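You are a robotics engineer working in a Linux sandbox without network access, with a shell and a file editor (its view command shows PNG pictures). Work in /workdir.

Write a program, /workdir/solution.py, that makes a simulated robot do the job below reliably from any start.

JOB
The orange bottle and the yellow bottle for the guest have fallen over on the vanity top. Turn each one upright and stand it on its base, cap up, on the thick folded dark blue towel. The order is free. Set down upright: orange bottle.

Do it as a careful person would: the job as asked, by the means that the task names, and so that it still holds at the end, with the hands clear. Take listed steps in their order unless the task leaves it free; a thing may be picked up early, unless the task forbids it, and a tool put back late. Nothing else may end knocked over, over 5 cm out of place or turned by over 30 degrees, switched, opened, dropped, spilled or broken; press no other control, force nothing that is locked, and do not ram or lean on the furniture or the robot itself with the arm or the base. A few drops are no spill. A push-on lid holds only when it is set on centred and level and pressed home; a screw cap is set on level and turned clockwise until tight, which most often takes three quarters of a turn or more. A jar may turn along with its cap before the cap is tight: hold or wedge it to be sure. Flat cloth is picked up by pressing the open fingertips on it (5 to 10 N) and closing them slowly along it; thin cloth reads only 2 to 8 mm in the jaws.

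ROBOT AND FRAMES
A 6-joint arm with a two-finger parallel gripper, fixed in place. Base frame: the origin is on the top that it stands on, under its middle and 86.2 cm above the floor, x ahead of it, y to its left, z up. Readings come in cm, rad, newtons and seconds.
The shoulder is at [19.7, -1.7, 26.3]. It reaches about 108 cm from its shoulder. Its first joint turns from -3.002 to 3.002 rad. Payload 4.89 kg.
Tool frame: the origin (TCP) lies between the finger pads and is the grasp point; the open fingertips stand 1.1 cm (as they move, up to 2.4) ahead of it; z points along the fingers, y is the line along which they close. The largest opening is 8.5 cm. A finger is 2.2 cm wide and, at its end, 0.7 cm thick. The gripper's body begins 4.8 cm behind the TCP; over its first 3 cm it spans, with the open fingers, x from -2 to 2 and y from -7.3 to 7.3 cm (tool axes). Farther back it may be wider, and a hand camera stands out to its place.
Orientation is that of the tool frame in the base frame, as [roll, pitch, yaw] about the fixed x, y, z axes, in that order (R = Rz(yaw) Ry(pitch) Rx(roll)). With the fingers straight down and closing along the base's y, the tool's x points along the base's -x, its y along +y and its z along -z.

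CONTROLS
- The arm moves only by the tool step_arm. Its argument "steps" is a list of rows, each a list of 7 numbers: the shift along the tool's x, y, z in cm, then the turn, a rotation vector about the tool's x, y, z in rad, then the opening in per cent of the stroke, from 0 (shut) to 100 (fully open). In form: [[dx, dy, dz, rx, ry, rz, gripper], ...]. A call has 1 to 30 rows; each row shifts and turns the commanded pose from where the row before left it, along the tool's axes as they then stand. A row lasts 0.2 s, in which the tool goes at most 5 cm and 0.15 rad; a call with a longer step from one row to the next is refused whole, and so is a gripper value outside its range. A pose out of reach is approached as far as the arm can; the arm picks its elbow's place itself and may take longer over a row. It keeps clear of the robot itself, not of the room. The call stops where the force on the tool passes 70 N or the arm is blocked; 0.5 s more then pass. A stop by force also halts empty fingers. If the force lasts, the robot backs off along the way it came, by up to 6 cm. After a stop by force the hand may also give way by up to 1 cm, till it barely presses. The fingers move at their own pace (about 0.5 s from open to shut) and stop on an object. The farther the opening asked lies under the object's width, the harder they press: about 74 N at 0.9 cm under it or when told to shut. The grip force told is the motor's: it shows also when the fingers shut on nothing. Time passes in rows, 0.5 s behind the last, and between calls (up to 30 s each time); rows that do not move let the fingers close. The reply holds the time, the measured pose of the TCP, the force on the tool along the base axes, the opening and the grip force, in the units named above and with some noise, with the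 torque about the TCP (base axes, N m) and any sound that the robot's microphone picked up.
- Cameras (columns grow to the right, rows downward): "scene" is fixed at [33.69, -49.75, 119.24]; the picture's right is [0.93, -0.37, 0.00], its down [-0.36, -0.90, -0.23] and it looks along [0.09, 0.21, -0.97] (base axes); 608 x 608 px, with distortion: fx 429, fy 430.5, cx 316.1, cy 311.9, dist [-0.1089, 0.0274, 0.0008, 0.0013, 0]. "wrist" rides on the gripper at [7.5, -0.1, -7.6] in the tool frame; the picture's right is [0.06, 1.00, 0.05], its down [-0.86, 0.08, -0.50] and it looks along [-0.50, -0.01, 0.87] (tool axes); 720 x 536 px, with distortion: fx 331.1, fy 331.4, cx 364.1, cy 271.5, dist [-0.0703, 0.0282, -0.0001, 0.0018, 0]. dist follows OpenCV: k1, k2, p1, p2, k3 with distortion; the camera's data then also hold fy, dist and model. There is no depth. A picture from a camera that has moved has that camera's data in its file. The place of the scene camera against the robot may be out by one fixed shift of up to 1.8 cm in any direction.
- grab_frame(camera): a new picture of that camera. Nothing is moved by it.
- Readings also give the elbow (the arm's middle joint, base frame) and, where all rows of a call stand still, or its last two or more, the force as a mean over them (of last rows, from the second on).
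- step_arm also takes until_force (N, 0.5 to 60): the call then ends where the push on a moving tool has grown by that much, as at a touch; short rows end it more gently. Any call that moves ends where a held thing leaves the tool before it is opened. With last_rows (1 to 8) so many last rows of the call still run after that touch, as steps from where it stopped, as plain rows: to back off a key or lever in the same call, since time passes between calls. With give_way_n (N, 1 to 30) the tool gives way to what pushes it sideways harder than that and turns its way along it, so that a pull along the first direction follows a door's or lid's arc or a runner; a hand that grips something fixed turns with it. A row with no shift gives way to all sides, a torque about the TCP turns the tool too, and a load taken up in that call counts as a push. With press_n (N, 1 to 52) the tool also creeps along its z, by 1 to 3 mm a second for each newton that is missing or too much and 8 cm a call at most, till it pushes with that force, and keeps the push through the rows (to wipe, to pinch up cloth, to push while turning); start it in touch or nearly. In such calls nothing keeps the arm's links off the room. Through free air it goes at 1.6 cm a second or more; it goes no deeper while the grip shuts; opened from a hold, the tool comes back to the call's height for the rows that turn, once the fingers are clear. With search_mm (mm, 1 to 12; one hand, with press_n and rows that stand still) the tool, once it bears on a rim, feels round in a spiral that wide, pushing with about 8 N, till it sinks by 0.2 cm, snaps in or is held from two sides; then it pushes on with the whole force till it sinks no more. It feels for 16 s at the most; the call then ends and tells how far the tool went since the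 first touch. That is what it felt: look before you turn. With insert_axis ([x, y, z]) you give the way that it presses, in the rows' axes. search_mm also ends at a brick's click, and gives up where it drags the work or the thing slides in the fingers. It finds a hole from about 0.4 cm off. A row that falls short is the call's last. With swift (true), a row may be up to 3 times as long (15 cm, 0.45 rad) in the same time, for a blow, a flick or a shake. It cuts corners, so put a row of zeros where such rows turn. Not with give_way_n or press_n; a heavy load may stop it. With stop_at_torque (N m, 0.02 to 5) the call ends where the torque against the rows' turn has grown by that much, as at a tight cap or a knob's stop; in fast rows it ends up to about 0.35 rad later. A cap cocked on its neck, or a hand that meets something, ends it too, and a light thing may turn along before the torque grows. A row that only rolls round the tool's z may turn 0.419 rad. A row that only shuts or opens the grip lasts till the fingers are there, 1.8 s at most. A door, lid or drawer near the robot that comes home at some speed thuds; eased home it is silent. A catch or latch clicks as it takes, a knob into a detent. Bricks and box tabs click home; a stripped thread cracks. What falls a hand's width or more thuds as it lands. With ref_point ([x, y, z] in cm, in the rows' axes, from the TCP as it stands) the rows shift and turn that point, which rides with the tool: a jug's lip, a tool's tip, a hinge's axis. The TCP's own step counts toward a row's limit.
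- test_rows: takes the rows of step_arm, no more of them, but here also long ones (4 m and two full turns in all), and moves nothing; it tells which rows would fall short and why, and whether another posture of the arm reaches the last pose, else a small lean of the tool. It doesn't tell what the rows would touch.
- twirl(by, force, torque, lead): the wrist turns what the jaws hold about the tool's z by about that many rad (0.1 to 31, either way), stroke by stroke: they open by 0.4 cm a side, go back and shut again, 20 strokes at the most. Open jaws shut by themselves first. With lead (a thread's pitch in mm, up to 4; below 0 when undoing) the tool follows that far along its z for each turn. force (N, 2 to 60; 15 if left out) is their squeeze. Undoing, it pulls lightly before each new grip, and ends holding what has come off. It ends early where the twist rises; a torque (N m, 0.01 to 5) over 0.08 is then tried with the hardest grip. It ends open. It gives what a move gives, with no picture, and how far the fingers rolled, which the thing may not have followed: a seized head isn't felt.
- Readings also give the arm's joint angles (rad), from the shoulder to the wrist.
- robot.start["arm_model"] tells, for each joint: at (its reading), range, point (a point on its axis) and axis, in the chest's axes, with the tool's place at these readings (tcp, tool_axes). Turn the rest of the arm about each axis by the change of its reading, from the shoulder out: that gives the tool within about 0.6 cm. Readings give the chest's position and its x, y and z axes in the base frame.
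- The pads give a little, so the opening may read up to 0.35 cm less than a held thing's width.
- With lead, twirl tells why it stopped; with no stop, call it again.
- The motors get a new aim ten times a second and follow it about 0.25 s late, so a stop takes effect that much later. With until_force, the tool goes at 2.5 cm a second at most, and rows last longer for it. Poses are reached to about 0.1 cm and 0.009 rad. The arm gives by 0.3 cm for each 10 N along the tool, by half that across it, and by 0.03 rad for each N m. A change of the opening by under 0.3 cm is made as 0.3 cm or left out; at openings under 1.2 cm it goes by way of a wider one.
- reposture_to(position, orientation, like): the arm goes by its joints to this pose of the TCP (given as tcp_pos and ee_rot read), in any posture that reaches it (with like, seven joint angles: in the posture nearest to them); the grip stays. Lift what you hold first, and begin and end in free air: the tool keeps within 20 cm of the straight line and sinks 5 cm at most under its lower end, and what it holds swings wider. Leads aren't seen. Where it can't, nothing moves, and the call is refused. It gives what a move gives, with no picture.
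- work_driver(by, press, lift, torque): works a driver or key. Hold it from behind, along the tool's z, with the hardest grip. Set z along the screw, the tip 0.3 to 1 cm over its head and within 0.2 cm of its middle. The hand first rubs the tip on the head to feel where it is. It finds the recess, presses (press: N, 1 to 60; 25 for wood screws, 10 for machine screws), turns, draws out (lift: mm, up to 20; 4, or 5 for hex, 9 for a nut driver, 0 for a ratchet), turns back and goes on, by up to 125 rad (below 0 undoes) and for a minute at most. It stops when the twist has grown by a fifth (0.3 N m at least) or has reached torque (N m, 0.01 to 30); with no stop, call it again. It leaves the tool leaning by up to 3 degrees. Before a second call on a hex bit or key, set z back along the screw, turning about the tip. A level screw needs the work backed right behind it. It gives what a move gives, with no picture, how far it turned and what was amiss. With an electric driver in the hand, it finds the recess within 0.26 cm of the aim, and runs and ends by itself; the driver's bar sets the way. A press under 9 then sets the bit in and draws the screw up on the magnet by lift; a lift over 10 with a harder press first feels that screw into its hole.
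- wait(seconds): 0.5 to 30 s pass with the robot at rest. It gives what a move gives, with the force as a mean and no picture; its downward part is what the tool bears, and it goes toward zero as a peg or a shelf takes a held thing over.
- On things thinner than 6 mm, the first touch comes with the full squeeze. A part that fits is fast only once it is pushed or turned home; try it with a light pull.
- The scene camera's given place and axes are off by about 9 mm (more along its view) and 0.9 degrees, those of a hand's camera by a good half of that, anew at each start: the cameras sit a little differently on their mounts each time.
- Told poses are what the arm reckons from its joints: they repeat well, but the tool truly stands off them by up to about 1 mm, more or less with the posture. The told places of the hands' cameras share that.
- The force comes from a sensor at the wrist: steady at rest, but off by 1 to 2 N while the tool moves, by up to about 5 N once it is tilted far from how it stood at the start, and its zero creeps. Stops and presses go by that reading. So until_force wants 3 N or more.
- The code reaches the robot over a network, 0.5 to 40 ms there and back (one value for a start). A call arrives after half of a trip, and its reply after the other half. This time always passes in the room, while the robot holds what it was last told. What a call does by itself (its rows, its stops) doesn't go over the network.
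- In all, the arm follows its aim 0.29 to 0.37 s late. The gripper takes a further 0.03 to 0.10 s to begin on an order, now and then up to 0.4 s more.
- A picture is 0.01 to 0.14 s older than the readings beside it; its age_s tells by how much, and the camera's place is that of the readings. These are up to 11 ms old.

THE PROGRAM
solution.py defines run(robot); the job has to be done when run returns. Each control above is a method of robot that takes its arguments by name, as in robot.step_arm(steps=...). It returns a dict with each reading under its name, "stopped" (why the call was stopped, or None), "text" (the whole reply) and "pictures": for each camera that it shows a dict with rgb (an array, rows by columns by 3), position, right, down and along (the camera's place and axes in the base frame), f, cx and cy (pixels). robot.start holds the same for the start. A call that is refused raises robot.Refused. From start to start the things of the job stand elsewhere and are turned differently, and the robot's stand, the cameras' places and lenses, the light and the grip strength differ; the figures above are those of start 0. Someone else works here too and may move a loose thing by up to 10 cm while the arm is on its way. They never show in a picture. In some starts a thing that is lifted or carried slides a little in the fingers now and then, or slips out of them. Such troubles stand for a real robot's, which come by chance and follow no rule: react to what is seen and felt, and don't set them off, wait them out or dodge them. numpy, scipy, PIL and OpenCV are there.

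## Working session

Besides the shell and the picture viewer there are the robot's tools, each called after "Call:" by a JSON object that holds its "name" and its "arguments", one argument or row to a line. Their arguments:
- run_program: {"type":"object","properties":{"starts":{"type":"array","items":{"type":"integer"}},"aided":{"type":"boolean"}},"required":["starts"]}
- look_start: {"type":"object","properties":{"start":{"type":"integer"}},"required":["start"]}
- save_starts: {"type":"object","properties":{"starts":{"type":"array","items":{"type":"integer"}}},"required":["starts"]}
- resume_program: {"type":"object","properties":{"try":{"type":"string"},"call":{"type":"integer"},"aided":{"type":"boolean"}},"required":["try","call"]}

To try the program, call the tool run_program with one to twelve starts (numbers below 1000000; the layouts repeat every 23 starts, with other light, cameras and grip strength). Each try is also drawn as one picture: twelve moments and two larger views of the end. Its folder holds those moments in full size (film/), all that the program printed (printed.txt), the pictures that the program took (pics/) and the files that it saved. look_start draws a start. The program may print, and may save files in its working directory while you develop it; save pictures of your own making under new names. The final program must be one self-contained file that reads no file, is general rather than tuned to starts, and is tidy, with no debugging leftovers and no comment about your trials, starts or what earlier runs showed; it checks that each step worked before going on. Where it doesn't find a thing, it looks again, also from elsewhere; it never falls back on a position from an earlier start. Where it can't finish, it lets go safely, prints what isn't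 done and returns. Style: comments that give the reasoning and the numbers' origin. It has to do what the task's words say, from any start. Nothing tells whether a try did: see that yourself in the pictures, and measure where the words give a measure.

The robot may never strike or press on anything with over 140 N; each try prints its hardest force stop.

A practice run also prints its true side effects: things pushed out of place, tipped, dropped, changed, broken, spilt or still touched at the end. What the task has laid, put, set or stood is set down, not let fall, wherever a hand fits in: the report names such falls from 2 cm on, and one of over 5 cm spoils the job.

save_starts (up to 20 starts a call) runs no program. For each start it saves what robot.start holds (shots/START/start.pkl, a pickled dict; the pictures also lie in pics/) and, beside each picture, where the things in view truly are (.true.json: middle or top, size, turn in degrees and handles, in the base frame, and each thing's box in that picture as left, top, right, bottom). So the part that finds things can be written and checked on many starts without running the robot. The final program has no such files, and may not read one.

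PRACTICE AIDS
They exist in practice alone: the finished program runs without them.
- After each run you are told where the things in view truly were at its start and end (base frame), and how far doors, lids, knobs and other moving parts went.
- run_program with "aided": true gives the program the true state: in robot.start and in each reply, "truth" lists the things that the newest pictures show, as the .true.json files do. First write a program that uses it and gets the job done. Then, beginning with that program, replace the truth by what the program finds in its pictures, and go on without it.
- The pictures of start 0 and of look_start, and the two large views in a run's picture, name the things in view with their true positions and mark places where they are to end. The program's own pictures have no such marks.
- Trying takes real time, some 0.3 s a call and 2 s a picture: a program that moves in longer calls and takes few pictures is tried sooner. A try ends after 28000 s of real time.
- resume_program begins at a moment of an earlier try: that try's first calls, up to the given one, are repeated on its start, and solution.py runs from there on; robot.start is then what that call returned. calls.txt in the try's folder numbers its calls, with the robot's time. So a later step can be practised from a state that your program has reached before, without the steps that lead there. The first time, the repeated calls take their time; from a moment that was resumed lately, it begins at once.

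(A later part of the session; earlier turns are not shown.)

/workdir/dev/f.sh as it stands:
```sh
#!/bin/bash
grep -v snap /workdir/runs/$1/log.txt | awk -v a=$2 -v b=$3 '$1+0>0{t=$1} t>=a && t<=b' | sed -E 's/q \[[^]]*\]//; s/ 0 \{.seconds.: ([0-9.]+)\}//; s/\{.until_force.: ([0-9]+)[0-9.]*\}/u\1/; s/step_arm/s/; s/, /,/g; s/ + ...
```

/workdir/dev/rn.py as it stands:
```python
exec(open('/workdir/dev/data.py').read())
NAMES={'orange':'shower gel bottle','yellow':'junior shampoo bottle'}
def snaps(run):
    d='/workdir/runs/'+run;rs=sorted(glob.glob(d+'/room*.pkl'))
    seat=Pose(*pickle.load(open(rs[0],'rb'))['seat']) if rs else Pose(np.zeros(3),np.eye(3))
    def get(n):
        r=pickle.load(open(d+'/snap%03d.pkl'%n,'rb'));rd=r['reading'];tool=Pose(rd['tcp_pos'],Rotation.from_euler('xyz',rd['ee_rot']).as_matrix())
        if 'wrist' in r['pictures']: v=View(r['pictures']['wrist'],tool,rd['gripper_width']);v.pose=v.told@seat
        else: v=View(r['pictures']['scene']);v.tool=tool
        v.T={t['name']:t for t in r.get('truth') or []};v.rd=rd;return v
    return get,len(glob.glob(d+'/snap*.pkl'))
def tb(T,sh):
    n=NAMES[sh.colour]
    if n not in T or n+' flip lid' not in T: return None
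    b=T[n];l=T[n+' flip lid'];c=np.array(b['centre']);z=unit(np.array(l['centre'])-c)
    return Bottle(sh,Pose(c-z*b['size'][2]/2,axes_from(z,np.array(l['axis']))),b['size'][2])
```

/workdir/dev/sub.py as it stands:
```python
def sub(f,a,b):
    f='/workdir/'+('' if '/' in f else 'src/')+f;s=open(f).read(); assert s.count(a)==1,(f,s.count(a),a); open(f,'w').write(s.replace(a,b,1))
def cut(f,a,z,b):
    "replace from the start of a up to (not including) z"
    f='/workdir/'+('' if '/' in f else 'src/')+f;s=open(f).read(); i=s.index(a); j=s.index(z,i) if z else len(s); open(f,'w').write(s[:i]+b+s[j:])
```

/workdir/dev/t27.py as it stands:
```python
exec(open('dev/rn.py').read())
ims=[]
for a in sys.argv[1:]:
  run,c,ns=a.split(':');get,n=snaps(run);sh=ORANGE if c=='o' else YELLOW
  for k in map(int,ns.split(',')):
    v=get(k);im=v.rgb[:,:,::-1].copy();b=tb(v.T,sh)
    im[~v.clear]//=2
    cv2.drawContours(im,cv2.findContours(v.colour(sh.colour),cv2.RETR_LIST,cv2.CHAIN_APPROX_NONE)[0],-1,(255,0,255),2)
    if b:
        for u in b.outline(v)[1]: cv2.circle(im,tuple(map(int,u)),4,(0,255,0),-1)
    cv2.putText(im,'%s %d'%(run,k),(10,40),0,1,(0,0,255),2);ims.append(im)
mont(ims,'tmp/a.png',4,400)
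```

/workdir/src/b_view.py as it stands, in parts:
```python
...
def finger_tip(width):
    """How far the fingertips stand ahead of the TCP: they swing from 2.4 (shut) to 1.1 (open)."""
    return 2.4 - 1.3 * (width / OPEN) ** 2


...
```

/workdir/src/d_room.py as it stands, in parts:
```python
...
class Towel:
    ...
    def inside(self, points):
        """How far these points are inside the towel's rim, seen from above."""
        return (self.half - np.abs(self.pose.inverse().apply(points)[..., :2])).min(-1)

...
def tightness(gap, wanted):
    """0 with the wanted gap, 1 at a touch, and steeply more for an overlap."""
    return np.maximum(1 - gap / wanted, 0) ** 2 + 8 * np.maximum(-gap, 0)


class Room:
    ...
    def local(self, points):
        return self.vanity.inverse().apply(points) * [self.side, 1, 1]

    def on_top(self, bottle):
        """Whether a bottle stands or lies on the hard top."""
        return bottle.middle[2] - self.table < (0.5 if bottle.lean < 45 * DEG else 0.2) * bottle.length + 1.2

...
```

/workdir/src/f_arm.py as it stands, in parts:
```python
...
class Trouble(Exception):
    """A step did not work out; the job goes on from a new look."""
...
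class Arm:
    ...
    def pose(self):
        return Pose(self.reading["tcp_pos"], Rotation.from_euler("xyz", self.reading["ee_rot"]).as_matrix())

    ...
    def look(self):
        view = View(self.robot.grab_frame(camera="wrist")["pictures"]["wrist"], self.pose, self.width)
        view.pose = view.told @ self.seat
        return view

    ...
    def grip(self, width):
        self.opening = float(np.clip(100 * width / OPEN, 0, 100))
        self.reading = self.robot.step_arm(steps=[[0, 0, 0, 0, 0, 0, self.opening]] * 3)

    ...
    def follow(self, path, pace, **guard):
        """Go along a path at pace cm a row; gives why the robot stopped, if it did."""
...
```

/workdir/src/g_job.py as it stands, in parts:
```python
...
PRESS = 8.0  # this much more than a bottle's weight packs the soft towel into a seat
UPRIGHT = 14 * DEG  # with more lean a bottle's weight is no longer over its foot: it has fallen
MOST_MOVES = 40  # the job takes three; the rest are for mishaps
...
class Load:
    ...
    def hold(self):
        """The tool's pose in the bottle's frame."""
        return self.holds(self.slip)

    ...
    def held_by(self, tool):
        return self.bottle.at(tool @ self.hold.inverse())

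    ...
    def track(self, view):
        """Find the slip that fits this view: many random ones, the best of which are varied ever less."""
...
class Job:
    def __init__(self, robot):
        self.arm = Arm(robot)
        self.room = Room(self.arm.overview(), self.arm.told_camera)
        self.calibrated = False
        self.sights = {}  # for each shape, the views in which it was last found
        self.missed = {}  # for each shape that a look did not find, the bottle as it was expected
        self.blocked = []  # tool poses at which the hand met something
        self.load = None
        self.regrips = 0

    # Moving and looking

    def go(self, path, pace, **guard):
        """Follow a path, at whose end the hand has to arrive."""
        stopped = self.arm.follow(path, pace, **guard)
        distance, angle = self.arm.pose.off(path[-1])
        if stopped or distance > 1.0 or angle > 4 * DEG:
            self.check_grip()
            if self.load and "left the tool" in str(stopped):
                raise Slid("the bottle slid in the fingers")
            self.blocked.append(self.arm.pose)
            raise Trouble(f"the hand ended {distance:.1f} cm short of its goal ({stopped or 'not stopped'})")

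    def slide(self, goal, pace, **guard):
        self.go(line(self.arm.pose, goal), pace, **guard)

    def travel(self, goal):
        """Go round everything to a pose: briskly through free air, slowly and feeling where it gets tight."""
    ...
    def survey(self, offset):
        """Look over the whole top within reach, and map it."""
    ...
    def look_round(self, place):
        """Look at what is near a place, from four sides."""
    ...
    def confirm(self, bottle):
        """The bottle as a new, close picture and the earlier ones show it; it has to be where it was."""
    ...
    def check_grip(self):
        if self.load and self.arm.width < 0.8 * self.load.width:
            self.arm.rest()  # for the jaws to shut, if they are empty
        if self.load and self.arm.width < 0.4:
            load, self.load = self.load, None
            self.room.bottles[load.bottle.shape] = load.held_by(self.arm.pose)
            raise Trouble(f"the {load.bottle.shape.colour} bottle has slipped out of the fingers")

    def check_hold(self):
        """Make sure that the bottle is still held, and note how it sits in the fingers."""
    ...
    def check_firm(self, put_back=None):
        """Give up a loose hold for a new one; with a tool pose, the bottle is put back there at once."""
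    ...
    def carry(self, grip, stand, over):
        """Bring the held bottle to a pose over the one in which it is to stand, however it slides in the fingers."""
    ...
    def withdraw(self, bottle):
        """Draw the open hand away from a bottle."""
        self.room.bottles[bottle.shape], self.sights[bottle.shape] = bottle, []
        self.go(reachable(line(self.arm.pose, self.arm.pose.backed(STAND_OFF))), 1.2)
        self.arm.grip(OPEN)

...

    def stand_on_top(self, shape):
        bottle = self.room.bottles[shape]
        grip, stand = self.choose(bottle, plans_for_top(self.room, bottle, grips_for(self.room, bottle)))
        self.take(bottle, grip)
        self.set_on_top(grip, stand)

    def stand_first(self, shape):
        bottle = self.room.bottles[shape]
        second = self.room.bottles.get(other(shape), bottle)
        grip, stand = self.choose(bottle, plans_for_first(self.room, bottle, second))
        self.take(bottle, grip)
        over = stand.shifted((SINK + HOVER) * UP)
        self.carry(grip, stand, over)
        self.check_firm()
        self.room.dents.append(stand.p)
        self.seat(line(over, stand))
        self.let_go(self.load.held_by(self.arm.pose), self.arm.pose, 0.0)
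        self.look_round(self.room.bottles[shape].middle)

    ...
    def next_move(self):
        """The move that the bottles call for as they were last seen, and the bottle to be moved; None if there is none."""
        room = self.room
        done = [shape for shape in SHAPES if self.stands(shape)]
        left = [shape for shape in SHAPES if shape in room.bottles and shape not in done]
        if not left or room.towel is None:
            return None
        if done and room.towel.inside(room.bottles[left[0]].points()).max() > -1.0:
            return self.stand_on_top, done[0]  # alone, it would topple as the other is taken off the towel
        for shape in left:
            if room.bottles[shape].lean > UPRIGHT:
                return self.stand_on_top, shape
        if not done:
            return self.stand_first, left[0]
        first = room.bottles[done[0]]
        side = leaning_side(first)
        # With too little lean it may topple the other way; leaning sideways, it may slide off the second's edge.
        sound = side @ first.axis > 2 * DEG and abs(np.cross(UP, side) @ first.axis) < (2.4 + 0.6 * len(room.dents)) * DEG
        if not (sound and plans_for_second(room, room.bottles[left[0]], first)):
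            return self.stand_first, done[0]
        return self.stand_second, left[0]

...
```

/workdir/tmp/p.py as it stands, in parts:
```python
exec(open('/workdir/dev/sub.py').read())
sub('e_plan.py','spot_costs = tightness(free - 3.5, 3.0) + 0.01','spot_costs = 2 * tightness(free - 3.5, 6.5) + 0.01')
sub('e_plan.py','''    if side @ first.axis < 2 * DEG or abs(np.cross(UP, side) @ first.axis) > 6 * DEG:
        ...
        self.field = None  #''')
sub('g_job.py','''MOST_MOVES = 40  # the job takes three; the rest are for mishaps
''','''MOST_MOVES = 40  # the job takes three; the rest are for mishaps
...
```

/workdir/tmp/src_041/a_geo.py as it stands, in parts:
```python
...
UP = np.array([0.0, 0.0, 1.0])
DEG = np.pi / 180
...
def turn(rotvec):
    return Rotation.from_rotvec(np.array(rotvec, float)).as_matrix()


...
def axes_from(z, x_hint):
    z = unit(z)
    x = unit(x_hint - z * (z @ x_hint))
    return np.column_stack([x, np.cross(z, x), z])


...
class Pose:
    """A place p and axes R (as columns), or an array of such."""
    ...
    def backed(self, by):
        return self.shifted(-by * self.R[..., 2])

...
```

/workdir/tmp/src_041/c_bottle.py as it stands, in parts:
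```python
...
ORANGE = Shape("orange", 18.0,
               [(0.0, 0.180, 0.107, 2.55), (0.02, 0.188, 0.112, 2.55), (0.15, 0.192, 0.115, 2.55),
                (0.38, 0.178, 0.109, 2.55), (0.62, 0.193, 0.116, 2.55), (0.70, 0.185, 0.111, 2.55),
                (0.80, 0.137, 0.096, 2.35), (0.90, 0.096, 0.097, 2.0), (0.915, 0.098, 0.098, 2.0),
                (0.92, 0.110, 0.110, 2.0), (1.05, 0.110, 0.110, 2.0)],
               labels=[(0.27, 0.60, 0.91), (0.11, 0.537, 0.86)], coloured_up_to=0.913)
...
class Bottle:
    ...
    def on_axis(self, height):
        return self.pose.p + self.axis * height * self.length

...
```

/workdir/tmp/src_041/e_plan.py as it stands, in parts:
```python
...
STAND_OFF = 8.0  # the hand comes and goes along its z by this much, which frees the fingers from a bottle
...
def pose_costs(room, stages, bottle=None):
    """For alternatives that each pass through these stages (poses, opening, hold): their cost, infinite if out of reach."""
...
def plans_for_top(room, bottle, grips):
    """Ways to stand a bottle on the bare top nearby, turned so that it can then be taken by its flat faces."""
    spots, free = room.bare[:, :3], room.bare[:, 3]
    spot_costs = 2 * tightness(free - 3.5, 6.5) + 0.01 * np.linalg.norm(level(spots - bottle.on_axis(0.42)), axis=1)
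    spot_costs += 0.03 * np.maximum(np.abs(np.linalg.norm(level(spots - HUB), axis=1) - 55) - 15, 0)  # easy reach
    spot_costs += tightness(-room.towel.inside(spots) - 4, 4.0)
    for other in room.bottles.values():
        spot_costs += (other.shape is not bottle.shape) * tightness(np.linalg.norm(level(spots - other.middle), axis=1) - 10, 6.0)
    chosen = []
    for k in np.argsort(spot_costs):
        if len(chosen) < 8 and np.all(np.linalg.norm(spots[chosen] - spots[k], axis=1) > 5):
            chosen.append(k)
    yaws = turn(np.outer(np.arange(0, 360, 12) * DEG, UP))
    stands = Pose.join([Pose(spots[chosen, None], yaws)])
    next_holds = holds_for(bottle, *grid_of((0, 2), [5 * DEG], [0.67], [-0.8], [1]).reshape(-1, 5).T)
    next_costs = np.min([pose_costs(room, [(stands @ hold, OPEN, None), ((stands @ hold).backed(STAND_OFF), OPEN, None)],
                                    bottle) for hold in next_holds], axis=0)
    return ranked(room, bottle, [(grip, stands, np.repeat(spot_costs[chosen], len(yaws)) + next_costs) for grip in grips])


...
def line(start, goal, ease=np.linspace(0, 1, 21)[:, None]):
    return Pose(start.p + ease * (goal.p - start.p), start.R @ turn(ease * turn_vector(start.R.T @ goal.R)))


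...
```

View /workdir/tmp/a.png

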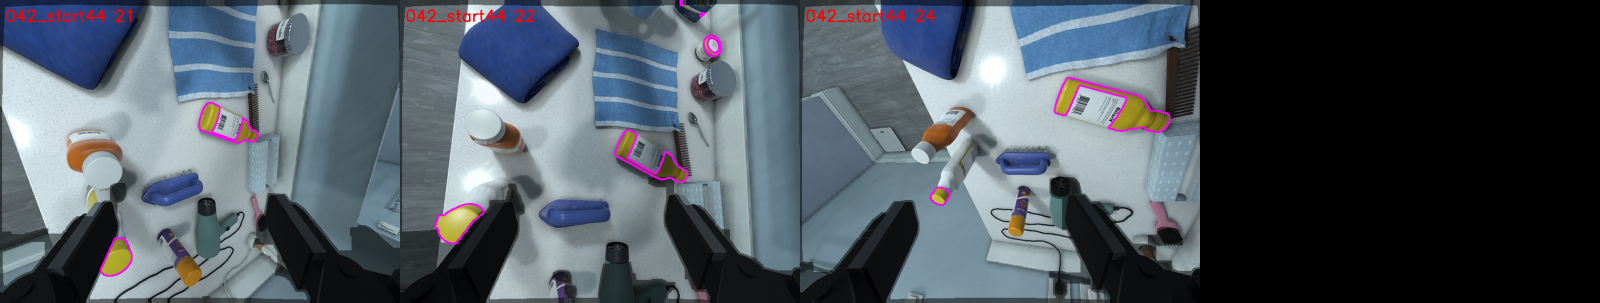

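```bash
cd /workdir && python dev/ew.py 042_start39 042_start45 | cut -c1-260; grep -B1 -E "in_hand|confirm" runs/042_start45/log.txt | grep -E "snap|in_hand|confirm" | tail -12 | cut -c1-120;  grep -B1 -E "confirm" runs/042_start39/log.txt | grep -E "snap|confirm" | cut -c1-70 | paste - - 
```

```text
== 042_start39 
 32.7 0.30 tilt0.0 h0.540 s0.40 cam+1 w 4.51 uv [ -0.36 -31.47]  . LEFT !!65.7 'the orange bottle has slipped out of the fingers') LOOK recover OK 
 85.4 0.41 tilt10.0 h0.420 s0.00 cam+1 w 7.18 uv [ -0.55 -23.13]  .~(-0.2,-0.1,1,1.1) .~(-0.2,-0,1.1) .~(-0.2,-0,1.1) stand_on_top OK 
 137.1 1.69 tilt40.0 h0.670 s0.40 cam-1 w 4.93 uv [2.77 2.93]  .~(1.9,0.6,-0.2) .~(2.5,0.3,-0.2) .~(2.5,0.3,-0.2) .~(2.5,0.3,-0.2) LOOK stand_first OK 
 234.1 0.03 tilt5.0 h0.670 s-0.40 cam+1 w 4.53 uv [-2.74 -1.88]  . LEFT !!257.0 'the orange bottle has slipped out of the fingers') LOOK recover OK 
 278.1 0.09 tilt10.0 h0.670 s-0.40 cam+1 w 4.57 uv [-2.83 -1.89]  . . . . LOOK stand_second OK
== 042_start45 
 36.7 1.22 tilt20.0 h0.420 s1.20 cam+1 w 6.75 uv [ 21.46 -10.42]  .~(-0.1,0.1,3.4) .~(-0.1,0.1,3.4) .~(-0.1,0.1,3.4) stand_on_top OK 
 107.3 0.82 tilt20.0 h0.670 s0.00 cam-1 w 4.64 uv [-2.76 1.46]  .~(3.8,0.3,0.2,0.7) !!137.3 'the bottle slid too far in the fingers') .~(3.9,0.4,0.3,1.3) .~(3.9,0.4,0.3,1.3) put_down OK LOOK recover OK 
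 193.9 0.04 tilt5.0 h0.670 s-0.40 cam+1 w 4.63 uv [-2.76 -2.92]  .~(3,-0.1,-0.3) !!232.4 'the bottle slid too far in the fingers') LOOK recover OK 
 253.0 0.04 tilt5.0 h0.670 s-0.40 cam+1 w 4.64 uv [-2.76 -2.92]  . .~(0.1,0.5,-0.3) .~(0.1,0.5,-0.3) .~(0.1,0.5,-0.3) LOOK stand_first OK 
 349.9 0.07 tilt10.0 h0.670 s-0.80 cam+1 w 4.32 uv [1.57 2.01]  .~(1.2,0.1,-0.1) LEFT .~(3,2,-0.2) !!376.5 'as the bottle now sits in the fingers, the arm has no room to set  .~(7.1,3,0.3) .~(7.1,3,0.3) put_down OK LOOK recover OK 
 425.9 0.07 tilt10.0 h0.670 s-0.80 cam+1 w 4.30 uv [1.55 2. ]  . . . . LOOK stand_second OK 
 520.5 0.07 tilt5.0 h0.670 s-0.80 cam+1 w 4.26 uv [ 25.24 -11.27]  .~(-0.2,-0,0) .~(0.4,0.3,-0.7) .~(0.4,0.3,-0.7) stand_on_top OK 
 587.6 3.50 tilt30.0 h0.480 s0.40 cam-1 w 8.00 uv [18.96 4.51]  . . . stand_on_top OK 
 640.8 0.37 tilt20.0 h0.720 s-0.40 cam+1 w 4.63 uv [-2.76 2.92]  . . . . LOOK stand_first OK 
 737.2 0.02 tilt5.0 h0.670 s-0.80 cam+1 w 4.25 uv [ 1.92 -1.9 ]  . . . . LOOK stand_second OK
 691.1     snap 87 wrist
 691.1 check_hold (2s) in_hand slip(0.0,0.0,0.0) tilt19.3 h0.729 s-0.38 cam+1 y(36,2,13) lean 5.3 L 20.4
 745.8     snap 94 wrist
 745.8 confirm o(65,-8,9) lean 0.6 L 18.3
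 756.2     snap 96 wrist
 756.2 check_hold (2s) in_hand slip(0.0,0.0,0.0) tilt5.6 h0.673 s-0.82 cam+1 o(65,-8,13) lean 0.8 L 18.3
 762.3     snap 97 wrist
 762.3 check_hold (2s) in_hand slip(0.0,0.0,0.0) tilt5.6 h0.673 s-0.82 cam+1 o(44,-5,21) lean 0.2 L 18.3
 766.5     snap 98 wrist
 766.5 check_hold (2s) in_hand slip(0.0,0.0,0.0) tilt5.6 h0.673 s-0.82 cam+1 o(42,-3,21) lean 0.3 L 18.3
 776.3     snap 99 wrist
 776.3 check_hold (2s) in_hand slip(0.0,0.0,0.0) tilt5.6 h0.673 s-0.82 cam+1 o(41,-2,12) lean 0.3 L 18.3
  48.8     snap 12 wrist	  48.8 confirm o(67,8,3) lean 91.0 L 19.5
  95.6     snap 19 wrist	  95.6 confirm o(71,12,2) lean 90.4 L 19.5
 137.1     snap 24 wrist	 137.1 confirm o(60,5,9) lean 0.5 L 19.5
 151.6     snap 25 wrist	 151.6 confirm y(110,20,19) lean 0.3 L 21.8
 241.5     snap 37 wrist	 241.5 confirm o(60,5,9) lean 0.4 L 19.6
 291.7     snap 44 wrist	 291.7 confirm o(54,-3,9) lean 0.3 L 19.7
```

```bash
cd /workdir && python dev/t27.py 042_start39:o:24,37,44 042_start45:o:94
```

```text
(no output)
```

View /workdir/tmp/a.png

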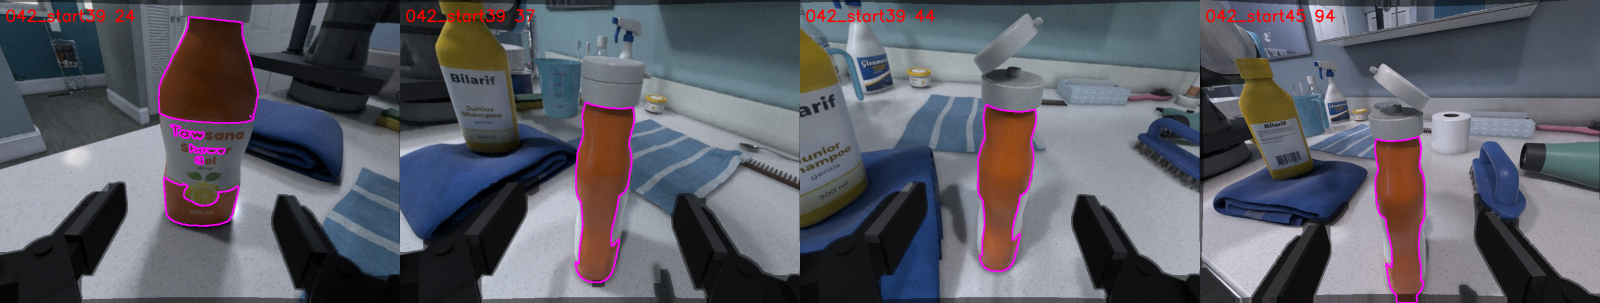

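```bash
cd /workdir && python - <<'E'
exec(open('/workdir/dev/sub.py').read())
sub('g_job.py','''        self.load = None
        self.regrips = 0
''','''        self.load = None
        self.regrips = 0
        self.doubtful_lids = []  # the shapes whose flip lid has slid past a pad, which may have caught its thumb tab
''')
sub('g_job.py','''            self.room.bottles[load.bottle.shape] = load.held_by(self.arm.pose)
            raise Trouble(f"the {load.bottle.shape.colour} bottle has slipped''','''            self.room.bottles[load.bottle.shape] = load.held_by(self.arm.pose)
            if load.flat:
                self.doubtful_lids.add(load.bottle.shape)
            raise Trouble(f"the {load.bottle.shape.colour} bottle has slipped''')
sub('g_job.py','self.doubtful_lids = []','self.doubtful_lids = set()')
sub('g_job.py','''        self.check_grip()
        self.load.track(self.arm.look())
''','''        self.check_grip()
        load = self.load
        load.track(self.arm.look())
        if load.hold.p[2] > load.bottle.length - 1.0:
            self.doubtful_lids.add(load.bottle.shape)
''')
sub('g_job.py','''        self.carry(grip, stand, over)
        self.check_firm()
''','''        self.carry(grip, stand, over)
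''')
sub('g_job.py','''    def stand_on_top(self, shape):''','''    def shut_lid(self, shape):
        """Press the flip lid of a bottle that stands on the hard top home, with the shut fingertips."""
        arm, bottle = self.arm, self.room.bottles[shape]
        self.doubtful_lids.discard(shape)
        twists = np.arange(0, 360, 30) * DEG
        tools = Pose(bottle.on_axis(shape.top) + finger_tip(0) * UP,
                     turn(np.outer(twists, UP)) @ axes_from(-UP, bottle.pose.R[:, 1]))
        costs = pose_costs(self.room, [(tools, 0, None), (tools.backed(STAND_OFF), 0, None)], bottle)
        tool = tools[np.argmin(costs + 0.5 * np.sin(twists) ** 2)]  # with their width from hinge to tab
        self.travel(tool.backed(STAND_OFF))
        tool = Pose(self.confirm(bottle).on_axis(shape.top) + finger_tip(0) * UP, tool.R)
        arm.grip(0)
        self.slide(tool.backed(5), 1.0)  # an open lid stands 4 high
        arm.follow(line(arm.pose, tool.backed(-2)), 0.1, until_force=LID_PRESS)
        self.slide(arm.pose.backed(1.5), 0.1)
        self.withdraw(bottle)
        self.look_round(bottle.middle)

    def stand_on_top(self, shape):''')
sub('g_job.py','''UPRIGHT = 14''','''LID_PRESS = 25.0  # this snaps a flip lid shut
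UPRIGHT = 14''')
sub('g_job.py','''        if not done:
            return self.stand_first, left[0]
''','''        for shape in done + left:
            if shape in self.doubtful_lids:
                return self.shut_lid if room.on_top(room.bottles[shape]) else self.stand_on_top, shape
        if not done:
            return self.stand_first, left[0]
''')
sub('e_plan.py','''    spot_costs += tightness(-room.towel.inside(spots) - 4, 4.0)
''','''    spot_costs += tightness(-room.towel.inside(spots) - 4, 4.0)
    spot_costs += 0.04 * np.maximum(bottle.length - room.local(spots)[:, 1], 0)  # not to topple off the top
''')
E
cat > dev/x13.py <<'E'

def _do(self):
    self.survey(0.0); self.shut_lid(ORANGE)
Job.do=_do
E
./build.sh dev dev/x13.py; grep -n -E " 27[0-9]\.[0-9]" runs/042_start39/calls.txt | cut -c1-100 | head; grep -n -E " 73[0-9]\.[0-9]" runs/042_start45/calls.txt | cut -c1-100 | head
```

```text
162:162 270.7 s wait
163:163 270.7 s grab_frame
164:164 273.4 s step_arm
165:165 274.4 s wait
166:166 274.4 s grab_frame
167:167 277.1 s step_arm
168:168 278.1 s wait
169:169 278.1 s grab_frame
399:399 732.5 s step_arm
400:400 733.5 s wait
401:401 733.5 s grab_frame
402:402 736.2 s step_arm
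403:403 737.2 s wait
404:404 737.2 s grab_frame
405:405 739.3 s test_rows
```

Call:
{"name": "resume_program", "arguments": {
  "try": "042_start39",
  "call": 168,
  "aided": true
}}

```text
start 39: the program ran to its end; ended at 365 s after 54 calls; force stops 0; side effects: none; picture: runs/045_start39/film.png
truly, at the start (base frame, cm): shower gel bottle middle [67.3, 7.9, 3.0], turned 92.0 degrees; folded hand towel middle [37.3, 0.9, 1.9]; junior shampoo bottle middle [110.0, 20.0, 18.7], turned 177.0 degrees; shower gel bottle flip lid middle [56.9, 7.3, 3.0], turned to 0.0 degrees (shut 0.0, open 150.0); face cloth middle [50.6, 30.7, -0.4], its own corners [[66.3, 44.5, 0.5], [36.9, 46.5, -0.3], [35.5, 16.6, -0.4], [65.2, 16.2, -0.3]], 100% lying open
truly, at the end (base frame, cm): shower gel bottle middle [53.5, -2.7, 9.2], turned 81.0 degrees; folded hand towel middle [37.2, 0.9, 1.6]; junior shampoo bottle middle [34.6, 2.0, 13.0], turned 57.0 degrees; shower gel bottle flip lid middle [53.5, -2.7, 19.8], turned to 4.8 degrees (shut 0.0, open 150.0); junior shampoo bottle flip lid middle [35.8, 1.5, 24.5], turned to -0.0 degrees (shut 0.0, open 150.0)
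truly, parts that move: shower gel bottle flip lid turns from 0 (shut) to 150 (open) degrees: 0 at the start, 0 to 41 on the way, 4.8 at the end; junior shampoo bottle flip lid turns from 0 (shut) to 150 (open) degrees: -0 at the start, -0 to -0 on the way, -0 at the end; right mirror door turns from 0 (shut) to 105 (open) degrees: 0 at the start, 0 to 0 on the way, 0 at the end; hair dryer switch slides from 0 (shut) to 19 (open) mm: -0 at the start, -0 to -0 on the way, -0 at the end
Not done: the orange bottle was not seen to stand on the towel (None).
```

```bash
cd /workdir && bash dev/f.sh 045_start39 310 356 200
```

```text
 310.4 #30 s 7 [34.99,-0.77,42.56] F [-0.8,0.5,-0.2] w 8.52 0.10 s0 j6 
 311.4 #31 wait [35.01,-0.77,42.56] F [-0.59,0.51,-0.23] w 8.52 0.10 s0 j6 
 311.4 survey (13s) table -0.74 towel (37.5,1.1,4.8)(23.6,17.4) [37.2,0.9,1.6] 
 y(35,2,13) lean 6.4 L 21.6 | err(0.0,0.0,0.3) ax(-0.3,-0.1) yaw0 true(-1.2,6.3) L 22.0 
 o(53,-3,9) lean 0.4 L 19.6 | err(0.0,-0.0,-0.1) ax(-0.1,4.2) yaw1 true(0.2,-3.9) L 19.8
 324.0 #33 s 8 [53.56,-2.74,30.23] F [-0.1,-0.1,0.2] w 8.52 0.00 s0 j6 
 325.0 #34 wait [53.55,-2.75,30.24] F [-0.16,0.02,0.32] w 8.52 0.10 s0 j6 
 325.0 confirm o(54,-3,9) lean 0.6 L 19.6 | err(0.0,0.0,-0.1) ax(-0.2,4.5) yaw-0 true(0.1,-3.9) L 19.8
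 326.8 #36 s 3 [53.55,-2.75,30.23] F [-0.15,0.08,0.33] w 0.00 47.50 s0 j6 
 328.0 #37 s 3 [53.65,-2.67,27.37] F [0.4,-0.3,0.4] w 0.00 48.30 s0 j6 
 334.6 #38 s 30 u25 [53.63,-2.75,24.36] F [0.4,-0.2,0.6] w 0.00 47.80 s0 j6 
 340.9 #39 s 30 u25 [53.8,-2.72,22.74] F [-0.1,-0.8,5.9] w 0.00 49.80 s0 j6 stopped in row 29: the force on the tool changed by as much as was asked; the commanded pose now lies on the row's line,as f
 344.7 #40 s 16 [53.64,-2.69,24.01] F [0.6,-0.4,-0.3] w 0.00 48.20 s0 j6 
 347.3 #41 s 10 [53.62,-2.69,32.04] F [0.5,-0.4,-0.2] w 0.00 48.10 s0 j6 
 349.1 #42 s 3 [53.63,-2.68,32.03] F [0.35,-0.45,-0.15] w 8.52 0.00 s0 j6 
 351.9 #43 s 11 [49.54,12.86,32.05] F [0.8,-0.9,1.6] w 8.52 0.00 s0 j6 
 352.9 #44 wait [49.54,12.86,32.05] F [0.73,-0.84,1.7] w 8.52 0.10 s0 j6 
 355.8 #46 s 11 [69.95,7.94,29.0] F [-0.7,1.7,1.1] w 8.52 0.00 s0 j6 
```

```bash
cd /workdir && sed -i 's/^LID_PRESS = 25.0/LID_PRESS = 50.0/' src/g_job.py && ./build.sh dev dev/x13.py
```

```text
(no output)
```

Call:
{"name": "resume_program", "arguments": {
  "try": "042_start39",
  "call": 168,
  "aided": true
}}

```text
start 39: the program ran to its end; ended at 348 s after 41 calls; force stops 0; side effects: shower gel lid is still touched; picture: runs/046_start39/film.png
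truly, at the start (base frame, cm): shower gel bottle middle [67.3, 7.9, 3.0], turned 92.0 degrees; folded hand towel middle [37.3, 0.9, 1.9]; junior shampoo bottle middle [110.0, 20.0, 18.7], turned 177.0 degrees; shower gel bottle flip lid middle [56.9, 7.3, 3.0], turned to 0.0 degrees (shut 0.0, open 150.0); face cloth middle [50.6, 30.7, -0.4], its own corners [[66.3, 44.5, 0.5], [36.9, 46.5, -0.3], [35.5, 16.6, -0.4], [65.2, 16.2, -0.3]], 100% lying open
truly, at the end (base frame, cm): shower gel bottle middle [53.5, -2.7, 9.2], turned 81.0 degrees; folded hand towel middle [37.2, 0.9, 1.6]; shower gel bottle flip lid middle [53.6, -2.7, 19.6], turned to -0.0 degrees (shut 0.0, open 150.0); face cloth middle [50.6, 30.7, -0.4], its own corners [[66.3, 44.5, 0.5], [37.0, 46.5, -0.3], [35.5, 16.6, -0.4], [65.1, 16.2, -0.3]], 100% lying open; scrubbing brush middle [90.3, 9.9, 3.7], turned -82.0 degrees
truly, parts that move: shower gel bottle flip lid turns from 0 (shut) to 150 (open) degrees: 0 at the start, 0 to 41 on the way, -0 at the end; junior shampoo bottle flip lid turns from 0 (shut) to 150 (open) degrees: -0 at the start, -0 to -0 on the way, -0 at the end; right mirror door turns from 0 (shut) to 105 (open) degrees: 0 at the start, 0 to 0 on the way, 0 at the end
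rm.pose, goal), pace, **guard)
    ~~~~~~~^^^^^^^^^^^^^^^^^^^^^^^^^^^^^^^^^^^^^^^^^^
  File "solution.py", line 1519, in go
    raise Trouble(f"the hand ended {distance:.1f} cm short of its goal ({stopped or 'not stopped'})")
<run_path>.Trouble: the hand ended 1.5 cm short of its goal (not stopped)
```

```bash
cd /workdir && bash dev/f.sh 046_start39 334 356 600 | head -4
```

```text
 334.6 #38 s 30 u50 [53.4,-2.73,24.11] F [0.3,-0.4,0.5] w 0.00 43.50 s0 j6 
 341.2 #39 s 30 u50 [53.56,-2.77,22.52] F [-3.1,1.9,34.1] w 0.00 49.80 s0 j6 ('heard','click')
 343.8 #40 s 10 u50 [53.6,-2.78,22.49] F [-4.8,3.9,58.2] w 0.00 49.50 s0 j6 
 347.6 #41 s 16 [53.49,-2.74,22.5] F [-1.3,1.4,24.7] w 0.00 49.60 s0 j6 
```

```bash
cd /workdir && python - <<'E'
exec(open('/workdir/dev/sub.py').read())
cut('g_job.py','''        self.slide(tool.backed(5), 1.0)''','''        self.withdraw(bottle)
        self.look_round(bottle.middle)''','''        self.slide(tool.backed(4), 0.5, until_force=15)  # an open lid stands up to 4 high
        arm.follow(line(arm.pose, tool.backed(-2)), 0.21, until_force=LID_PRESS)
        arm.follow(line(arm.pose, arm.pose.backed(3)), 0.15)  # gently, as the bottle may have tipped a little
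''')
sub('g_job.py','LID_PRESS = 50.0  # this snaps a flip lid shut','LID_PRESS = 45.0  # a flip lid snaps shut under about 35 on its middle')
E
./build.sh dev
```

```text
(no output)
```

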